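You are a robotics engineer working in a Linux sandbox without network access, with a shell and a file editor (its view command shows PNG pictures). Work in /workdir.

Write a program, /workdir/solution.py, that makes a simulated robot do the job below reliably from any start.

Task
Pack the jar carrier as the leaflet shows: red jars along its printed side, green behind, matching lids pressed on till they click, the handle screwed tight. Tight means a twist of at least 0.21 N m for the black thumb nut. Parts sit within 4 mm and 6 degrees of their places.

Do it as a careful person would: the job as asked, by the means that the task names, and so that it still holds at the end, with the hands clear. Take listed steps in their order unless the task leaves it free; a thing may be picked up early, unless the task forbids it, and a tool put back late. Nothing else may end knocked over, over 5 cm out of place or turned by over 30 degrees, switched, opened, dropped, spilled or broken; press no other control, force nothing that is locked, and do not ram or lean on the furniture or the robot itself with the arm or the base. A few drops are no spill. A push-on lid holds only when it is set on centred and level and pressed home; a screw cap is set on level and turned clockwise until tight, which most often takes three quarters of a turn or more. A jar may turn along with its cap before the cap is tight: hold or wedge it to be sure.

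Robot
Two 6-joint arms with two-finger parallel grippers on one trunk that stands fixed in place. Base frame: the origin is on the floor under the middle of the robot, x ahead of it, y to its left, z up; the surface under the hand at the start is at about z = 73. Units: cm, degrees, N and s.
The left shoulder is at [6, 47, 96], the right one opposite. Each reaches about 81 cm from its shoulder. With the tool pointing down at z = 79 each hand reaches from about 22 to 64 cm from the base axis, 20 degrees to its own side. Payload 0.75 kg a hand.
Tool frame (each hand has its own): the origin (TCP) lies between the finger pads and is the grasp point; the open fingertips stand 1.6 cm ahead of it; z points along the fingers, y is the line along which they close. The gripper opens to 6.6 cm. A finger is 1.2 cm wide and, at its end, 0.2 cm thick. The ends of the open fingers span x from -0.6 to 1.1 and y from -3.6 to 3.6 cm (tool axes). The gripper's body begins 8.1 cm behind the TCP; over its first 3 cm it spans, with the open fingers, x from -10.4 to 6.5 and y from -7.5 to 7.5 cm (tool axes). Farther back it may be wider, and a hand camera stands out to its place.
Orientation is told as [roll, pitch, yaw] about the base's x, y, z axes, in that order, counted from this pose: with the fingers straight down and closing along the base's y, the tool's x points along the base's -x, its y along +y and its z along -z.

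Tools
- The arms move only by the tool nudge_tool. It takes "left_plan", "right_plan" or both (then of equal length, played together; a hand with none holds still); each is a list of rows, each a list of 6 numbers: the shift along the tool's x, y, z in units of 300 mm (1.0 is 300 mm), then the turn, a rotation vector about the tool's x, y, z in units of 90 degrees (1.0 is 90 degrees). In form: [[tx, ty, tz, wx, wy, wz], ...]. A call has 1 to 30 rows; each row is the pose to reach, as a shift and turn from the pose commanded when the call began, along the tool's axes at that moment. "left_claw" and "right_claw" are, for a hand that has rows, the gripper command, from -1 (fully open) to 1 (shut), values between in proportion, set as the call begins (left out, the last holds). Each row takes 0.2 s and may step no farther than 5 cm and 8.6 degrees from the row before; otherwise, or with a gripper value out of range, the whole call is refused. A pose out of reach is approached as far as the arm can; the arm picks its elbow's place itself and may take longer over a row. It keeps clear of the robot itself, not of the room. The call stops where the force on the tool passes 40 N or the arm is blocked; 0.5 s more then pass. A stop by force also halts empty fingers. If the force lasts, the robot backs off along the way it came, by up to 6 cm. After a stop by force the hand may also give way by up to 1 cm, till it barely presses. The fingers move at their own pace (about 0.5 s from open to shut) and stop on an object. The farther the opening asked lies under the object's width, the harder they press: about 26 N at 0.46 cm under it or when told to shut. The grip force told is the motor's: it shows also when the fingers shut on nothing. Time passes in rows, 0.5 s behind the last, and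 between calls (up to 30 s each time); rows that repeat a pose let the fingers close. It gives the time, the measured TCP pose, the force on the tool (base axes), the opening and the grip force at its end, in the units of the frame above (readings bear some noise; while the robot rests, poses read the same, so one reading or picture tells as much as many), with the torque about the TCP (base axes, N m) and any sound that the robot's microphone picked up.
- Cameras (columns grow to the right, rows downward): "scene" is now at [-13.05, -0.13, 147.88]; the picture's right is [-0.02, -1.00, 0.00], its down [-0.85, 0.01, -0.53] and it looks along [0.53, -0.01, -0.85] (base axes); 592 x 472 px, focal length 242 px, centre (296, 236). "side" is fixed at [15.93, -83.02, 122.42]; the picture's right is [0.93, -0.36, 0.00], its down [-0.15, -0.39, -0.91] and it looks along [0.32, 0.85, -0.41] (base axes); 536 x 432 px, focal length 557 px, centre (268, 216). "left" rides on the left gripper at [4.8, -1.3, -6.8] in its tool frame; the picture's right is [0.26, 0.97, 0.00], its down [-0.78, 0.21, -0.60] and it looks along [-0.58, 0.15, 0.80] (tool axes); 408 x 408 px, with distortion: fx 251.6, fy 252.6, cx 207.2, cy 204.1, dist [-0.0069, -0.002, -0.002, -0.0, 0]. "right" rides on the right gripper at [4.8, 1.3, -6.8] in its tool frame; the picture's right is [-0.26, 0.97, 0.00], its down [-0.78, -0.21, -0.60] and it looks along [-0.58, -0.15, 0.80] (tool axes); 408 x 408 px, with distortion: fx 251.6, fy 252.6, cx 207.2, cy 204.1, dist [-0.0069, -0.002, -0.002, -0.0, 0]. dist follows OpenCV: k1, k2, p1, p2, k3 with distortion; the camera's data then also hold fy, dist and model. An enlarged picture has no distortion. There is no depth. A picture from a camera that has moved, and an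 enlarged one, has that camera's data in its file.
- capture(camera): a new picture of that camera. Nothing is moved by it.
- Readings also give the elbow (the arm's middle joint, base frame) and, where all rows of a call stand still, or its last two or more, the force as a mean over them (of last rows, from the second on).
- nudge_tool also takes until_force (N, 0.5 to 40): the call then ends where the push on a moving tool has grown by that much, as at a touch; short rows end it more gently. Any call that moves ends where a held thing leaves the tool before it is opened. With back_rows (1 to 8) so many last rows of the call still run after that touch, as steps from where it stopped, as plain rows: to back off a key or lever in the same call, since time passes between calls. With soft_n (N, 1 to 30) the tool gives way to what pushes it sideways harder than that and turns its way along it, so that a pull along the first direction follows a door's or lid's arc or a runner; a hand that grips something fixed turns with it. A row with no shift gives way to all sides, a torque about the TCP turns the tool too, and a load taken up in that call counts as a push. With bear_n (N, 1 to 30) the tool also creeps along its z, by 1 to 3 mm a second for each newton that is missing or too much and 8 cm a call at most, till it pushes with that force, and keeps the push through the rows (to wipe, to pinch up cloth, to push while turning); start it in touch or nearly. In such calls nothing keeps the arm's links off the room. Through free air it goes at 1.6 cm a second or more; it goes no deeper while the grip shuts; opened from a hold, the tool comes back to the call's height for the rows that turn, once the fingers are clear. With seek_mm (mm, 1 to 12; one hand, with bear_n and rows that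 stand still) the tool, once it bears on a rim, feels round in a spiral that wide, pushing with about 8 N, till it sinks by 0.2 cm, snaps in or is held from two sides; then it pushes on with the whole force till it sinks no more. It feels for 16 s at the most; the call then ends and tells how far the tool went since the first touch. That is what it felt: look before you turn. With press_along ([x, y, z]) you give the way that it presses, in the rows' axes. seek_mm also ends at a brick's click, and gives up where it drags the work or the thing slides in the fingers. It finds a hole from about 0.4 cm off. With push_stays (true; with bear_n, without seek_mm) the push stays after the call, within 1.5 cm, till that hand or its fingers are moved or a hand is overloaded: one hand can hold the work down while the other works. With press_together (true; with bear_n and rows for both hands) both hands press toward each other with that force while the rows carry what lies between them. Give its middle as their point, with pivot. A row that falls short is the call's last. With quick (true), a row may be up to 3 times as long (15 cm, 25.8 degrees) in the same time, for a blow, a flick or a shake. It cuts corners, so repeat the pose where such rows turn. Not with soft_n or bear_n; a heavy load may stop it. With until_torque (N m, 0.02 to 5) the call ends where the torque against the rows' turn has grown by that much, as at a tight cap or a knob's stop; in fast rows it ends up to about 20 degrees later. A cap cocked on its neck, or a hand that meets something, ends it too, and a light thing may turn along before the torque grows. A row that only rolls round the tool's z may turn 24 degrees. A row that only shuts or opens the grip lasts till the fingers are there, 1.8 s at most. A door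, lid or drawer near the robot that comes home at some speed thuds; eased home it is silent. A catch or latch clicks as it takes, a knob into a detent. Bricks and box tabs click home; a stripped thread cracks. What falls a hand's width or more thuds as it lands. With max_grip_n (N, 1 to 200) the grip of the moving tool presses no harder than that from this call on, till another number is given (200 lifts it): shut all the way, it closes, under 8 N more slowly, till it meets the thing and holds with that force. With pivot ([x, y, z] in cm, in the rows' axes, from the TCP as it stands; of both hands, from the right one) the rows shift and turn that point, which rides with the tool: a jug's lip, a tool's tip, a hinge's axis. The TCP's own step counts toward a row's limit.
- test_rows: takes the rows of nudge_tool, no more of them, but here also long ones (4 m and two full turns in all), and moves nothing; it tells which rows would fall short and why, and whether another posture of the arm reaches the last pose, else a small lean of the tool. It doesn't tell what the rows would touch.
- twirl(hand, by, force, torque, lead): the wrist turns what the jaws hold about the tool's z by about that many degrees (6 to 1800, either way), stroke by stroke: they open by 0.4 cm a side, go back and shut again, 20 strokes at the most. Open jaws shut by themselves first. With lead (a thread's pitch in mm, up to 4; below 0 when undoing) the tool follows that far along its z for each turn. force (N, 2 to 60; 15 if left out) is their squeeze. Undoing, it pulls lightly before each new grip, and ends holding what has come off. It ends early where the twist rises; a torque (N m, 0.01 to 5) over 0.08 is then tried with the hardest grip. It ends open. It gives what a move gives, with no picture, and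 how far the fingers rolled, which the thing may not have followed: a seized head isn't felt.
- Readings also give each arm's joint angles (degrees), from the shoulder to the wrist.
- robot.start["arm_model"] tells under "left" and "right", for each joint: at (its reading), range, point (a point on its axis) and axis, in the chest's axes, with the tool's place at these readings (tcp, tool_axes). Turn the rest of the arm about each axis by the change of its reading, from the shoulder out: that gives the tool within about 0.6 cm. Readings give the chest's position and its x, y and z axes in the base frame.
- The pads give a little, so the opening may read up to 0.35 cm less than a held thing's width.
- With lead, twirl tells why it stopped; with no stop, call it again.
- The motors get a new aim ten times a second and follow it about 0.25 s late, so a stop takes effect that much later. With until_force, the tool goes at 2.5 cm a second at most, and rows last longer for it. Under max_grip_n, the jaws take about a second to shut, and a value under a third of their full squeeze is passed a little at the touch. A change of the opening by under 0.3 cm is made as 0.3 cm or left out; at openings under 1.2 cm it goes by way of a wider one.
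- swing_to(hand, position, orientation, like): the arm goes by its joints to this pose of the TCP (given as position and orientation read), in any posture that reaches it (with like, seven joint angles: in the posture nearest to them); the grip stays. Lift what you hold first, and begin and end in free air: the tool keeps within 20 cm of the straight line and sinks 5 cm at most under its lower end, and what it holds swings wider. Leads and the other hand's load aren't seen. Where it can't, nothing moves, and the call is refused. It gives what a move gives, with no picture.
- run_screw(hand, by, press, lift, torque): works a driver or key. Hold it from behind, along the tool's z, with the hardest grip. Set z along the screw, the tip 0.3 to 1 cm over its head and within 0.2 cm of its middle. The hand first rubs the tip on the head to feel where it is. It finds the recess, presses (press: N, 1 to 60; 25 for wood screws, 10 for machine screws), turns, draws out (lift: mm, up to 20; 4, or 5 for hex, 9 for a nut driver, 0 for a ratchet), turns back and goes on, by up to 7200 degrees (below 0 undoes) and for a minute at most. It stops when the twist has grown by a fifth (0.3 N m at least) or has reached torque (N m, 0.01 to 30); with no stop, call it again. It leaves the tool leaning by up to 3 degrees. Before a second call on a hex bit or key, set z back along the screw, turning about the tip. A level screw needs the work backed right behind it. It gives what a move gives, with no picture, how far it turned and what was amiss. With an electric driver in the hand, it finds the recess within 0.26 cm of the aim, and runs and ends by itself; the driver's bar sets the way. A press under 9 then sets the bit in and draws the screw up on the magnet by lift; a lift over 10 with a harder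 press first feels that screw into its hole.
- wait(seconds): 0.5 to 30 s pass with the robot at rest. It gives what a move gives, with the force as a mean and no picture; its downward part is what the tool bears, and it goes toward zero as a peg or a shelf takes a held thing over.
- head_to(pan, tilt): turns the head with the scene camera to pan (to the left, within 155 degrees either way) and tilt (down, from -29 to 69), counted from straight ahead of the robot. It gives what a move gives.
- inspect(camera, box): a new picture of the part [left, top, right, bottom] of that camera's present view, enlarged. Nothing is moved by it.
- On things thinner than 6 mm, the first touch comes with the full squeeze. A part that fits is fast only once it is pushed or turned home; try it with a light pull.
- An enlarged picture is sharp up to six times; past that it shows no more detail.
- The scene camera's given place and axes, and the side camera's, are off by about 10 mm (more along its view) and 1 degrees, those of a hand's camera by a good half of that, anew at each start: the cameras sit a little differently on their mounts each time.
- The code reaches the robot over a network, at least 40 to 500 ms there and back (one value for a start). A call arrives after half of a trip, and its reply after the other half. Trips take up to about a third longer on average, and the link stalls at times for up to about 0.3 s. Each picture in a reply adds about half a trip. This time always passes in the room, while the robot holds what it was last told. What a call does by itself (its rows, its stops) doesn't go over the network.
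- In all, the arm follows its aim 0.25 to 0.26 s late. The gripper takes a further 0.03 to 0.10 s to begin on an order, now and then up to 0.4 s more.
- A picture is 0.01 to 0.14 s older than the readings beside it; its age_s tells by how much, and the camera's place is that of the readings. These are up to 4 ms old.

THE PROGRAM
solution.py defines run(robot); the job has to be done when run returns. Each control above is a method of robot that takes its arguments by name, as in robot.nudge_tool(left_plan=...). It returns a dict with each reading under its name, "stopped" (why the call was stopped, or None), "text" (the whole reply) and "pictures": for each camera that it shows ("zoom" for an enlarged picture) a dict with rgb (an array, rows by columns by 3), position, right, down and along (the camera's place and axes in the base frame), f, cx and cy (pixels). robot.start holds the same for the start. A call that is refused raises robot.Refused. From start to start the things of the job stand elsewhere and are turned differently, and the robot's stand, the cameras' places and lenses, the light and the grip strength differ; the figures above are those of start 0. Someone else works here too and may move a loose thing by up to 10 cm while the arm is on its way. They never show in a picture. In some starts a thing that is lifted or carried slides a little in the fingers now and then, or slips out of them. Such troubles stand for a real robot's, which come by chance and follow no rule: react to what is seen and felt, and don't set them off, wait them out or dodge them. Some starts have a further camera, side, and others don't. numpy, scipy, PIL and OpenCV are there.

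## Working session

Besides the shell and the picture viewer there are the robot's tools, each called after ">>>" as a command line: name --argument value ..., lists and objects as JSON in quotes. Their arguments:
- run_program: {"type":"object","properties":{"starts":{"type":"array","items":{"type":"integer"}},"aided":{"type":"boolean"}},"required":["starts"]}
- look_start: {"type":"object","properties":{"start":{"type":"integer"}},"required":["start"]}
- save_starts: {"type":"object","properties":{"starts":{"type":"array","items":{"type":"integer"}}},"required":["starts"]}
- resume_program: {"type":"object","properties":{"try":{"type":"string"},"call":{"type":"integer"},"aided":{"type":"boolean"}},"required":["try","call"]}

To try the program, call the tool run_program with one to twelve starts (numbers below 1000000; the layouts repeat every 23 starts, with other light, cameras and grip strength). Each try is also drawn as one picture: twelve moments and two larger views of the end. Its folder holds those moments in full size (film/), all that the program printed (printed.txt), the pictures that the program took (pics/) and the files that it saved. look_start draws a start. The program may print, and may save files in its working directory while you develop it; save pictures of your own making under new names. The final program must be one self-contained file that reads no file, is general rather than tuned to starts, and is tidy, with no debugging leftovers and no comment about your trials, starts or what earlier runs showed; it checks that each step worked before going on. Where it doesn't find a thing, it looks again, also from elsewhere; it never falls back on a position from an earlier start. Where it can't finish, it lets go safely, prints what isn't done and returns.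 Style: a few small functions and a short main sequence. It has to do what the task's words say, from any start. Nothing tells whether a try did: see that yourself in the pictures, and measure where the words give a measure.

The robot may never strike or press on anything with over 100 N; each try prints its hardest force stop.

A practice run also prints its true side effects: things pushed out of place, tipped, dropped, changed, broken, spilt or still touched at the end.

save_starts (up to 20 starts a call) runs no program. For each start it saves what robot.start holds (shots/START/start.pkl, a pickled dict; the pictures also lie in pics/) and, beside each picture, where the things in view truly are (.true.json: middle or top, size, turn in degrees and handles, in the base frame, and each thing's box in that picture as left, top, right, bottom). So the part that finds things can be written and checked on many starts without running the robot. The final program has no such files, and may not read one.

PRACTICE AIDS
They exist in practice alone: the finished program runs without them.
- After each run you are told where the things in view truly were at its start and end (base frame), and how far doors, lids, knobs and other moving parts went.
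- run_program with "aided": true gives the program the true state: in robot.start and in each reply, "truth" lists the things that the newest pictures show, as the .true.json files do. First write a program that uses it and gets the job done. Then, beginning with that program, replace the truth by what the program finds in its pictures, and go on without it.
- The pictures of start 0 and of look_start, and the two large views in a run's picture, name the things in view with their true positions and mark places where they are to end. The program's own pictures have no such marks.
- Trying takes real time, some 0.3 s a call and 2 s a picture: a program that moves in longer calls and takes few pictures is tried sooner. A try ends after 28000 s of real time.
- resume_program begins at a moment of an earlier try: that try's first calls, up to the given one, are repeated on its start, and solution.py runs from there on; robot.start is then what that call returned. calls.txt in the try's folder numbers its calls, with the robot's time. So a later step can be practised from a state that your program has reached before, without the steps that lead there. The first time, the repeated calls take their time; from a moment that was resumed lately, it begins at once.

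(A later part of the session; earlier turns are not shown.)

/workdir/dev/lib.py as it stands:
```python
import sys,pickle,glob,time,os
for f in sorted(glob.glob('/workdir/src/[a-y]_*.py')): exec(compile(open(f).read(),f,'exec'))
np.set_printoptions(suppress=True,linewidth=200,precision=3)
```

```bash
cd /workdir && for d in 014_start0 020_start14 020_start3 021_start1 021_start19 025_start23 025_start27 025_start39; do echo "== $d"; awk '/PICK/{pick=$0} /held thing left/ && /PRINT/{print substr(pick,1,70); print substr(prev2,1,150)} /TEXT/{t=$0} {prev2=prev; prev=$0}' runs/$d/log.txt; grep -E "TEXT.*(held thing|heard)" runs/$d/log.txt | grep -v click | cut -c1-200; done
```

```text
== 014_start0
 202  365.1 PICK green jar left at [41.6  24.89] cost 4.4 lean 0 tcp [
 211  379.0 BRING carrier [3.3 6.6 0.8]
 212  380.8    TEXT nudge_tool stopped in row 6 (left hand): the held thing left the tool; the commanded pose is now the measured one
 330  556.6    TEXT nudge_tool heard: snap
 360  596.3    TEXT nudge_tool heard: snap
 396  644.5    TEXT nudge_tool heard: snap
 423  683.7    TEXT nudge_tool heard: snap
 454  727.8    TEXT nudge_tool heard: snap
 478  760.8    TEXT nudge_tool heard: snap
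== 020_start14
 258  414.0 PICK red jar left at [54.01 17.32] cost 2.8 lean 21 tcp [-
 265  427.3 BRING carrier [-3.3 -6.6  0.8]
 266  429.3    TEXT nudge_tool stopped in row 7 (left hand): the held thing left the tool; the commanded pose is now the measured one
== 020_start3
 334  543.9 PICK red jar left at [37.05 18.12] cost 2.8 lean 8 tcp [0.
 345  560.2 BRING carrier [-3.3  0.   0.8]
 551  867.9 PICK handle left at [48.84 25.13] cost 5.9 lean 15 tcp [-0
 558  878.5 BRING carrier [ 0.   0.  11.8]
 346  561.8    TEXT nudge_tool stopped in row 5 (left hand): the held thing left the tool; the commanded pose is now the measured one
 413  664.7    TEXT nudge_tool heard: snap
 436  699.0    TEXT nudge_tool heard: snap
 462  735.6    TEXT nudge_tool heard: snap
 489  773.7    TEXT nudge_tool heard: snap
 518  818.2    TEXT nudge_tool heard: snap
 541  855.4    TEXT nudge_tool heard: snap
 559  880.5    TEXT nudge_tool stopped in row 6 (left hand): the held thing left the tool; the commanded pose is now the measured one
== 021_start1
 356  654.0 PICK red jar left at [63.64 20.24] cost 5.4 lean 33 tcp [-
 367  673.5 BRING carrier [-3.3  6.6  0.8]
 368  676.5    TEXT nudge_tool heard: thud | stopped in row 11 (left hand): the held thing left the tool; the commanded pose is now the measured one
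== 021_start19
 499  829.8 PICK handle left at [53.18 31.12] cost 5.9 lean 8 tcp [ 0.
 508  843.5 BRING carrier [ 0.   0.  11.8]
 328  573.6    TEXT nudge_tool heard: snap
 363  621.9    TEXT nudge_tool heard: snap
 405  687.9    TEXT nudge_tool heard: snap
 428  723.6    TEXT nudge_tool heard: snap
 455  763.9    TEXT nudge_tool heard: snap
 489  816.9    TEXT nudge_tool heard: snap
 509  845.5    TEXT nudge_tool stopped in row 5 (left hand): the held thing left the tool; the commanded pose is now the measured one
== 025_start23
 177  347.5 PICK green jar left at [61.45 22.75] cost 4.2 lean 27 tcp 
 190  367.0 BRING carrier [ 3.3 -6.6  0.8]
 287  524.1 PICK red jar left at [48.76 17.2 ] cost 2.8 lean 8 tcp [0.
 294  540.7 BRING carrier [-3.3  0.   0.8]
 531  902.1 PICK handle left at [55.3  31.57] cost 6.1 lean 15 tcp [-0
 540  916.2 BRING carrier [ 0.   0.  11.8]
 191  369.8    TEXT nudge_tool stopped in row 7 (left hand): the held thing left the tool; the commanded pose is now the measured one
 295  542.6    TEXT nudge_tool stopped in row 5 (left hand): the held thing left the tool; the commanded pose is now the measured one
 374  667.9    TEXT nudge_tool heard: snap
 406  714.7    TEXT nudge_tool heard: snap
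 431  755.1    TEXT nudge_tool heard: snap
 463  802.0    TEXT nudge_tool heard: snap
 490  840.9    TEXT nudge_tool heard: snap
 516  882.4    TEXT nudge_tool heard: snap
 541  918.1    TEXT nudge_tool stopped in row 5 (left hand): the held thing left the tool; the commanded pose is now the measured one
== 025_start27
 231  410.1 PICK red jar left at [60.05 17.09] cost 2.6 lean 21 tcp [-
 238  423.3 BRING carrier [-3.3 -6.6  0.8]
 239  425.2    TEXT nudge_tool stopped in row 6 (left hand): the held thing left the tool; the commanded pose is now the measured one
 326  562.5    TEXT nudge_tool heard: snap
 357  605.6    TEXT nudge_tool heard: snap
 382  643.6    TEXT nudge_tool heard: snap
 414  690.1    TEXT nudge_tool heard: snap
 435  723.6    TEXT nudge_tool heard: snap
 463  768.5    TEXT nudge_tool heard: snap
== 025_start39
  24   47.6 PICK nut right at [37.98 -6.76] cost 0.1 lean 0 tcp [-0.  
  32   65.8 PUT_ON_TABLE [ 35. -34.  73.]
 258  478.1 PICK red jar left at [64.    8.76] cost 9.7 lean 38 tcp [-
 271  502.2 BRING carrier [-3.3  6.6  0.8]
  33   68.5    TEXT nudge_tool stopped in row 6 (right hand): the held thing left the tool; the commanded pose is now the measured one
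 272  504.3    TEXT nudge_tool stopped in row 5 (left hand): the held thing left the tool; the commanded pose is now the measured one
 323  596.7    TEXT nudge_tool heard: snap
 353  657.4    TEXT nudge_tool heard: snap
 380  712.8    TEXT nudge_tool heard: snap
 409  764.2    TEXT nudge_tool heard: snap
 456  846.3    TEXT nudge_tool heard: snap
 489  908.7    TEXT nudge_tool heard: snap
```

```bash
cd /workdir && cat dev/tools.py | head -80; ls runs/025_start23 | head -20; ls runs/025_start23/pics | tail -5; tail -30 runs/025_start23/log.txt | cut -c1-170
```

```text
exec(open('dev/lib.py').read())
def overlay(view,w,scale=1):
    im=cv2.resize(view.rgb,None,fx=scale,fy=scale,interpolation=cv2.INTER_CUBIC); im[~cv2.resize(view.free.astype(np.uint8),None,fx=scale,fy=scale).astype(bool)]//=2
    for s in w.sights(view):
        for p in view.project(apply(s.node.pose,s.edges[:,:3])): cv2.circle(im,tuple(np.round(((p+.5)*scale-.5)*16).astype(int)),10,(0,255,255),-1,cv2.LINE_AA,4)
    return im
def errs(w,truth):
    T=np.array([t['centre'][:2] for t in truth]); K=[t['name'].split()[-1] for t in truth]
    P=np.array([t.pose[:2,3] for t in w.known()]); N=np.array([t.kind.split()[-1] for t in w.known()])
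    off=np.zeros(2); c=K.index('carrier'); off=w.carrier.pose[:2,3]-T[c]
    I=[np.argmin(norm(P-t-off,axis=1)+100*(N!=k)) for t,k in zip(T,K)]
    D=P[I]-T; A=P[I]-P[I].mean(0); B=T-T.mean(0); a=np.arctan2((B[:,0]*A[:,1]-B[:,1]*A[:,0]).sum(),(A*B).sum())
    R=turn('z',np.degrees(a))[:2,:2]; res=A-B@R.T
    col=sum(w.known()[i].colour!={'smooth':'red','crunchy':'green','red':'red','green':'green'}.get(t['name'].split()[0],'') for i,t in zip(I,truth))
    return f"off {D.mean(0).round(1)} rot {np.degrees(a):.1f} worst {norm(res,axis=1).max():.2f} {K[norm(res,axis=1).argmax()]} col {col}"
def load(n):
    L=pickle.load(open(glob.glob(f'runs/00[78]_start{n}/log.pkl')[0],'rb')); w=World(L['start'])
    E=[e for e in L['log'] if e['tag'] in('half','all')]; w.scene.base=camera_pose(E[0]['pic'])
    for h in w.hands.values(): h.take(E[0]['read'])
    V=[View(e['pic'],w.scene) for e in E]
    for v in V: w.mask_robot(v)
    return L,w,V
import json
class Fixed:
    def __init__(s,pose): s.pose=pose
def logged(run):
    """All looks of a run as (number, name, View, things, tools)."""
    pics=sorted(glob.glob(f'runs/{run}/pics/*.png'),key=lambda f:int(os.path.basename(f).split('_')[0]))
    pics=[p for p in pics if not os.path.basename(p).startswith('000_')]; out=[]
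    for f in sorted(glob.glob(f'runs/{run}/o*.pkl')):
        d=pickle.load(open(f,'rb')); k=int(os.path.basename(f)[1:4]); name=f.split('_')[-1][:-4]
        if 'pic' not in d and k<4: continue
        p=pics[d.get('pic',k+2)]; pic=json.load(open(p[:-3]+'json')); pic['rgb']=cv2.imread(p)[...,::-1].copy()
        v=View(pic,Fixed(d['cam'])); v.path=p
        for n,(pose,width) in d['tools'].items():
            hulls=[apply(pose,c) for c in gripper_hulls(n,width)]
            v.free&=~v.cover(hulls[:4] if n==name else hulls,0.15 if n==name else 0.5)
        out.append((k,name,v,d['things'],d['tools']))
    return out
def fit_dims(looks,kind,make,x0,prior=0.3,windows=(4,3,2,2)):
    """Fits the parameters of a shape to logged looks, with a small free twist per sight."""
    x=np.array(x0,float); w=World.__new__(World)
    for window in windows:
        shape=make(x); H=np.eye(len(x))/prior**2; g=(np.array(x0)-x)/prior**2; n=0; alts=[make(x+0.004*e) for e in np.eye(len(x))]
        for k,name,v,things,tools in looks:
            for i,(kd,pose,held) in enumerate(things):
                if kd!=kind: continue
                others=[(SHAPES[a],b) for j,(a,b,c) in enumerate(things) if j!=i]
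                eye=apply(inv(pose),v.camera.pose[:3,3]); E=shape.outline(eye); shown=w.visible(v,apply(pose,E[:,:3]),others+[(shape,pose)])
                A=[a.outline(eye) for a in alts]
                if shown.sum()<25: continue
                s=Sight(v,None,E[shown]); pose=s.refine(pose,spread(0.1,0.5),(3,2))
                if s.support<0.55: continue
                rel=inv(v.camera.pose)@pose; seen,nm=v.trace(rel,E[shown]); px=v.pixels(seen); off,cl=v.nearest_edges(px,nm,window)
                D=[]
                for a in A:
                    if len(a)!=len(E): a=a[np.argmin(norm(E[:,None,:3]-a[None,:,:3],axis=2)+10*(1-np.abs(E[:,3:]@a[:,3:].T)),axis=1)]
                    D.append(((v.pixels(apply(rel,a[shown,:3]))-px)*nm).sum(1)/0.004)
                D=np.array(D).T; D[np.abs(D)>200]=0
                T=np.array([((v.pixels(apply(rel@twist(1e-4*e),E[shown,:3]))-px)*nm).sum(1)/1e-4 for e in np.eye(6)]).T
                wt=cl/(1+(off/(0.3*window))**2); M=np.c_[D,T]; HH=(M*wt[:,None]).T@M; gg=(M*wt[:,None]).T@off; m=len(x)
                P=inv(HH[m:,m:]+inv(spread(0.1,0.5))); H+=HH[:m,:m]-HH[:m,m:]@P@HH[m:,:m]; g+=gg[:m]-HH[:m,m:]@P@gg[m:]; n+=1
        x=x+np.linalg.solve(H,g)
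    return x,np.sqrt(np.diag(inv(H))),n
def state(run,k):
    class U(pickle.Unpickler):
        def persistent_load(s, i): return globals()[i[1]] if i[0] == "cls" else SHAPES[i[1]]
    return U(open(f'runs/{run}/state{k}.pkl', "rb")).load()
calls.txt
film
film.png
log.txt
moves.pkl
o001_scene.jpg
o001_scene.pkl
o002_left.jpg
o002_left.pkl
o003_right.jpg
o003_right.pkl
o004_scene.jpg
o004_scene.pkl
o005_right.jpg
o005_right.pkl
o006_right.jpg
o006_right.pkl
o007_scene.jpg
o007_scene.pkl
o008_right.jpg
682_right.png
685_left.json
685_left.png
688_right.json
688_right.png
 623 1089.1   look#301 scene mean 0.91 n19 red jar 0.90 d[-0. -0.  0.]; green jar 0.83 d[-0. -0.  0.]; red jar 0.91 d[-0.  0.  0.] 
 623 1089.1   look#302 scene mean 0.91 n19 red jar 0.90 d[-0. -0.  0.]; green jar 0.85 d[-0. -0.  0.]; red jar 0.91 d[-0.  0.  0.] 
 623 1089.1 SURVEY lacking ['handle']
 623 1089.1   look#303 scene mean 0.89 n20 handle 0.40 d[-0. -0.  0.] LOW handle:0.40
 623 1089.1   look#304 scene mean 0.88 n20 handle 0.36 d[-0.  0.  0.] LOW handle:0.36
 624 1096.4  move l [8] to [55.75 22.14 96.72] lean 25 err [ 0.05  0.3  -0.67] 0.9 dq [ 0.36  0.58  0.15 -0.19  0.11  0.01] F [-3.1, 1.9, -1.1] w 0.99
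 625 1096.4   look#305 left mean 0.00 n0  
 625 1096.4   look#306 left mean 0.00 n0 red jar -1.00 d[0. 0. 0.]; green jar -1.00 d[0. 0. 0.]; red jar -1.00 d[0. 0. 0.] 
 625 1096.4 SURVEY lacking ['handle']
 626 1100.3  move l [8] to [ 30.  38. 100.] lean 40 err [-0.1   0.12  0.11] 0.8 dq [ 0.42 -0.44  0.11 -0.    0.29  0.84] F [3.0, 0.0, 1.2] w 0.99
 627 1102.7  move r [8] to [ 55.75 -22.14  96.72] lean 25 err [-0.36  0.64 -0.86] 0.7 dq [ 0.81  0.64  0.46 -0.18 -0.5   0.44] F [-3.7, -2.4, -0.9] w 6.14
 628 1102.7   look#307 right mean 0.00 n0  
 628 1102.7   look#308 right mean 0.00 n0 red jar -1.00 d[0. 0. 0.]; green jar -1.00 d[0. 0. 0.]; red jar -1.00 d[0. 0. 0.] 
 628 1102.7 SURVEY lacking ['handle']
 629 1106.5  move r [8] to [ 30. -38. 100.] lean 40 err [ 0.1  -0.01  0.56] 0.9 dq [ 0.24 -0.79 -0.55 -0.39 -0.    0.75] F [3.8, 0.4, 0.6] w 6.14
 630 1109.4  move l [10] to [49.75  6.14 96.72] lean 25 err [-0.41 -0.3  -0.61] 0.4 dq [-0.48  0.21  0.7   0.05 -0.5  -0.74] F [-3.5, 3.1, -0.2] w 0.99
 631 1109.4   look#309 left mean 0.95 n1  
 631 1109.4   look#310 left mean 0.97 n1 red jar -1.00 d[ 0.    0.   -0.01]; green jar -1.00 d[ 0.   -0.   -0.01]; red jar -1.00 d[ 0.  0. -0.] 
 631 1109.4 SURVEY lacking ['handle']
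 632 1113.7  move l [10] to [ 30.  38. 100.] lean 40 err [0.46 0.15 0.73] 1.1 dq [ 0.21 -0.1  -1.25  0.14  0.25 -0.09] F [1.4, -0.4, 1.1] w 0.99
 633 1116.5  move r [10] to [49.75 -6.14 96.72] lean 25 err [-0.18 -0.11 -0.9 ] 1.0 dq [ 0.04  0.43  0.71  0.01 -0.16  0.34] F [-3.9, -3.8, -1.0] w 6.14
 634 1116.5   look#311 right mean 0.00 n0  
 634 1116.5   look#312 right mean 0.00 n0 red jar -1.00 d[-0. -0.  0.]; green jar -1.00 d[-0. -0.  0.]; red jar -1.00 d[ 0. -0.  0.] 
 634 1116.5 SURVEY lacking ['handle']
 634 1116.5 PRINT Looking again: no loose handle is to be seen
 634 1116.5 PRINT Giving up: the handle could not be packed
 634 1116.5 CLEAR_HANDS
 635 1121.5  move r [10] to [ 30. -38. 100.] lean 40 err [ 0.29 -0.13  0.51] 1.0 dq [-0.27 -0.19 -0.78 -0.05  0.21 -0.31] F [1.5, 0.2, 1.0] w 6.14
 635 1121.5 PRINT Not done: handle, nut, nut
 635 1121.5 PRINT calls 635 sim 1121.5 real 2687
```

```bash
cd /workdir && cat dev/mont.py; python3 dev/mont.py /tmp/m.png 3 0.5 runs/025_start23/o302_scene.jpg runs/025_start23/o305_left.jpg runs/025_start23/o309_left.jpg; for r in 021_start1 020_start14 021_start17 021_start5; do grep -n "SURVEY" runs/$r/log.txt | tail -12 | head -3; ls runs/$r/*scene.jpg | tail -3; done
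```

```text
import sys
from PIL import Image, ImageDraw
def mont(files, out, cols=3, scale=1.0):
    ims=[Image.open(f).convert('RGB') for f in files]
    ims=[i.resize((int(i.width*scale),int(i.height*scale)),Image.LANCZOS) for i in ims]
    w=max(i.width for i in ims); h=max(i.height for i in ims)
    rows=(len(ims)+cols-1)//cols
    W=Image.new('RGB',(w*min(cols,len(ims)),h*rows))
    for j,(im,f) in enumerate(zip(ims,files)):
        ImageDraw.Draw(im).text((2,2),f.split('/')[-1][:-4],fill=(255,255,0))
        W.paste(im,((j%cols)*w,(j//cols)*h))
    W.save(out)
if __name__=='__main__':
    mont(sys.argv[4:],sys.argv[1],int(sys.argv[2]),float(sys.argv[3]))
574: 428  796.8 SURVEY lacking ['jar']
579: 431  804.1 SURVEY lacking ['jar']
586: 435  809.1 SURVEY lacking ['jar']
runs/021_start1/o228_scene.jpg
runs/021_start1/o229_scene.jpg
runs/021_start1/o230_scene.jpg
446: 341  588.0 SURVEY lacking ['jar']
454: 345  592.3 SURVEY lacking []
460: 348  592.3 SURVEY lacking ['jar']
runs/020_start14/o162_scene.jpg
runs/020_start14/o171_scene.jpg
runs/020_start14/o172_scene.jpg
480: 364  671.4 SURVEY lacking ['jar']
485: 367  677.9 SURVEY lacking ['jar']
492: 371  682.5 SURVEY lacking ['jar']
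runs/021_start17/o191_scene.jpg
runs/021_start17/o200_scene.jpg
runs/021_start17/o201_scene.jpg
2:   7    6.4 SURVEY lacking []
307: 249  444.6 SURVEY lacking ['jar']
315: 255  452.7 SURVEY lacking ['jar']
runs/021_start5/o122_scene.jpg
runs/021_start5/o123_scene.jpg
runs/021_start5/o124_scene.jpg
```

View /tmp/m.png

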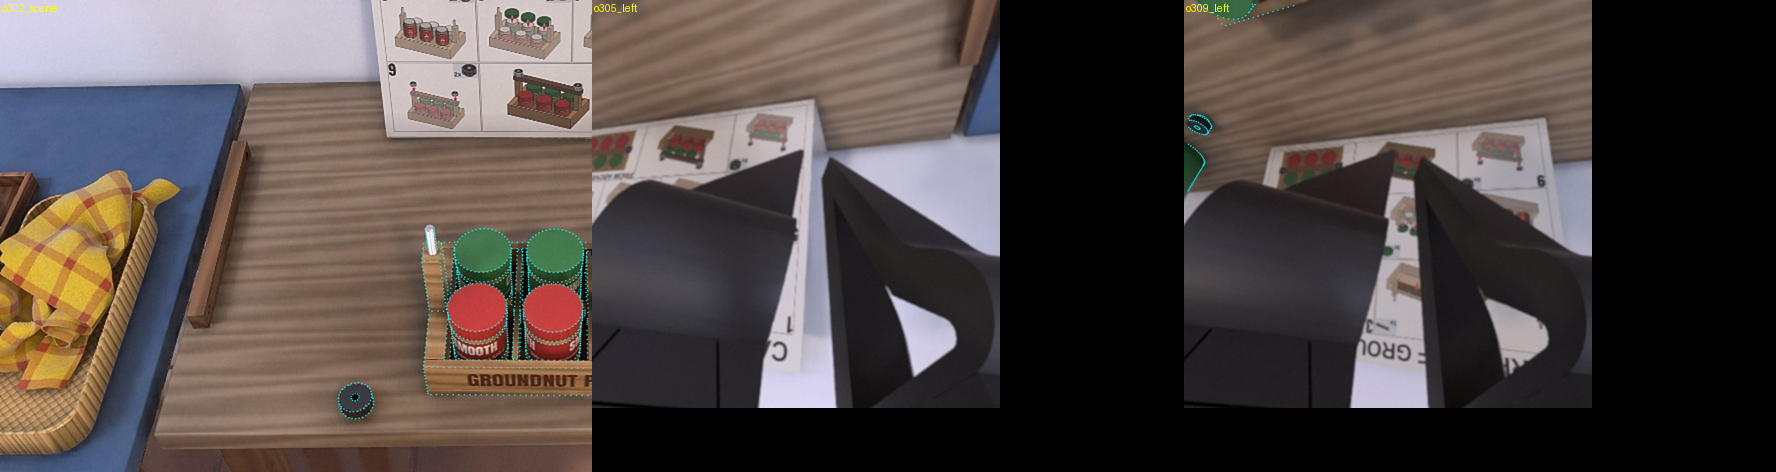

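```bash
cd /workdir && python3 dev/mont.py /tmp/m.png 4 0.4 runs/021_start1/o228_scene.jpg runs/020_start14/o171_scene.jpg runs/021_start17/o200_scene.jpg runs/021_start5/o122_scene.jpg; for r in 021_start1 020_start14 021_start17 021_start5 025_start23; do echo $r; grep -E "STEP" runs/$r/log.txt | tail -1;  grep -E "PRINT" runs/$r/log.txt | head -3 | cut -c1-100; done
```

```text
021_start1
 356  654.0 STEP 8 red jar
 216  420.8 PRINT Looking again: a pose was out of reach
 243  465.7 PRINT Looking again: a pose was out of reach
 275  519.3 PRINT Looking again: a pose was out of reach
020_start14
 320  520.3 STEP 8 red jar
 170  290.1 PRINT Looking again: the green jar is off its place
 193  320.6 PRINT Looking again: the green jar is off its place
 266  429.3 PRINT Looking again: stopped in row 7 (left hand): the held thing left the tool; the com
021_start17
 307  571.1 STEP 5 green jar
  32   65.8 PRINT Looking again: the nut is not where it was
 307  571.1 PRINT Looking again: no loose green jar is to be seen
 322  598.2 PRINT Looking again: no loose green jar is to be seen
021_start5
 225  404.4 STEP 5 green jar
 245  439.3 PRINT Looking again: the green jar did not stay where it was put
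 250  449.5 PRINT Looking again: a pose was out of reach
 256  457.2 PRINT Looking again: a pose was out of reach
025_start23
 531  902.1 STEP 15  handle
 191  369.8 PRINT Looking again: stopped in row 7 (left hand): the held thing left the tool; the com
 221  414.7 PRINT Looking again: the green jar is not where it was
 295  542.6 PRINT Looking again: stopped in row 5 (left hand): the held thing left the tool; the com
```

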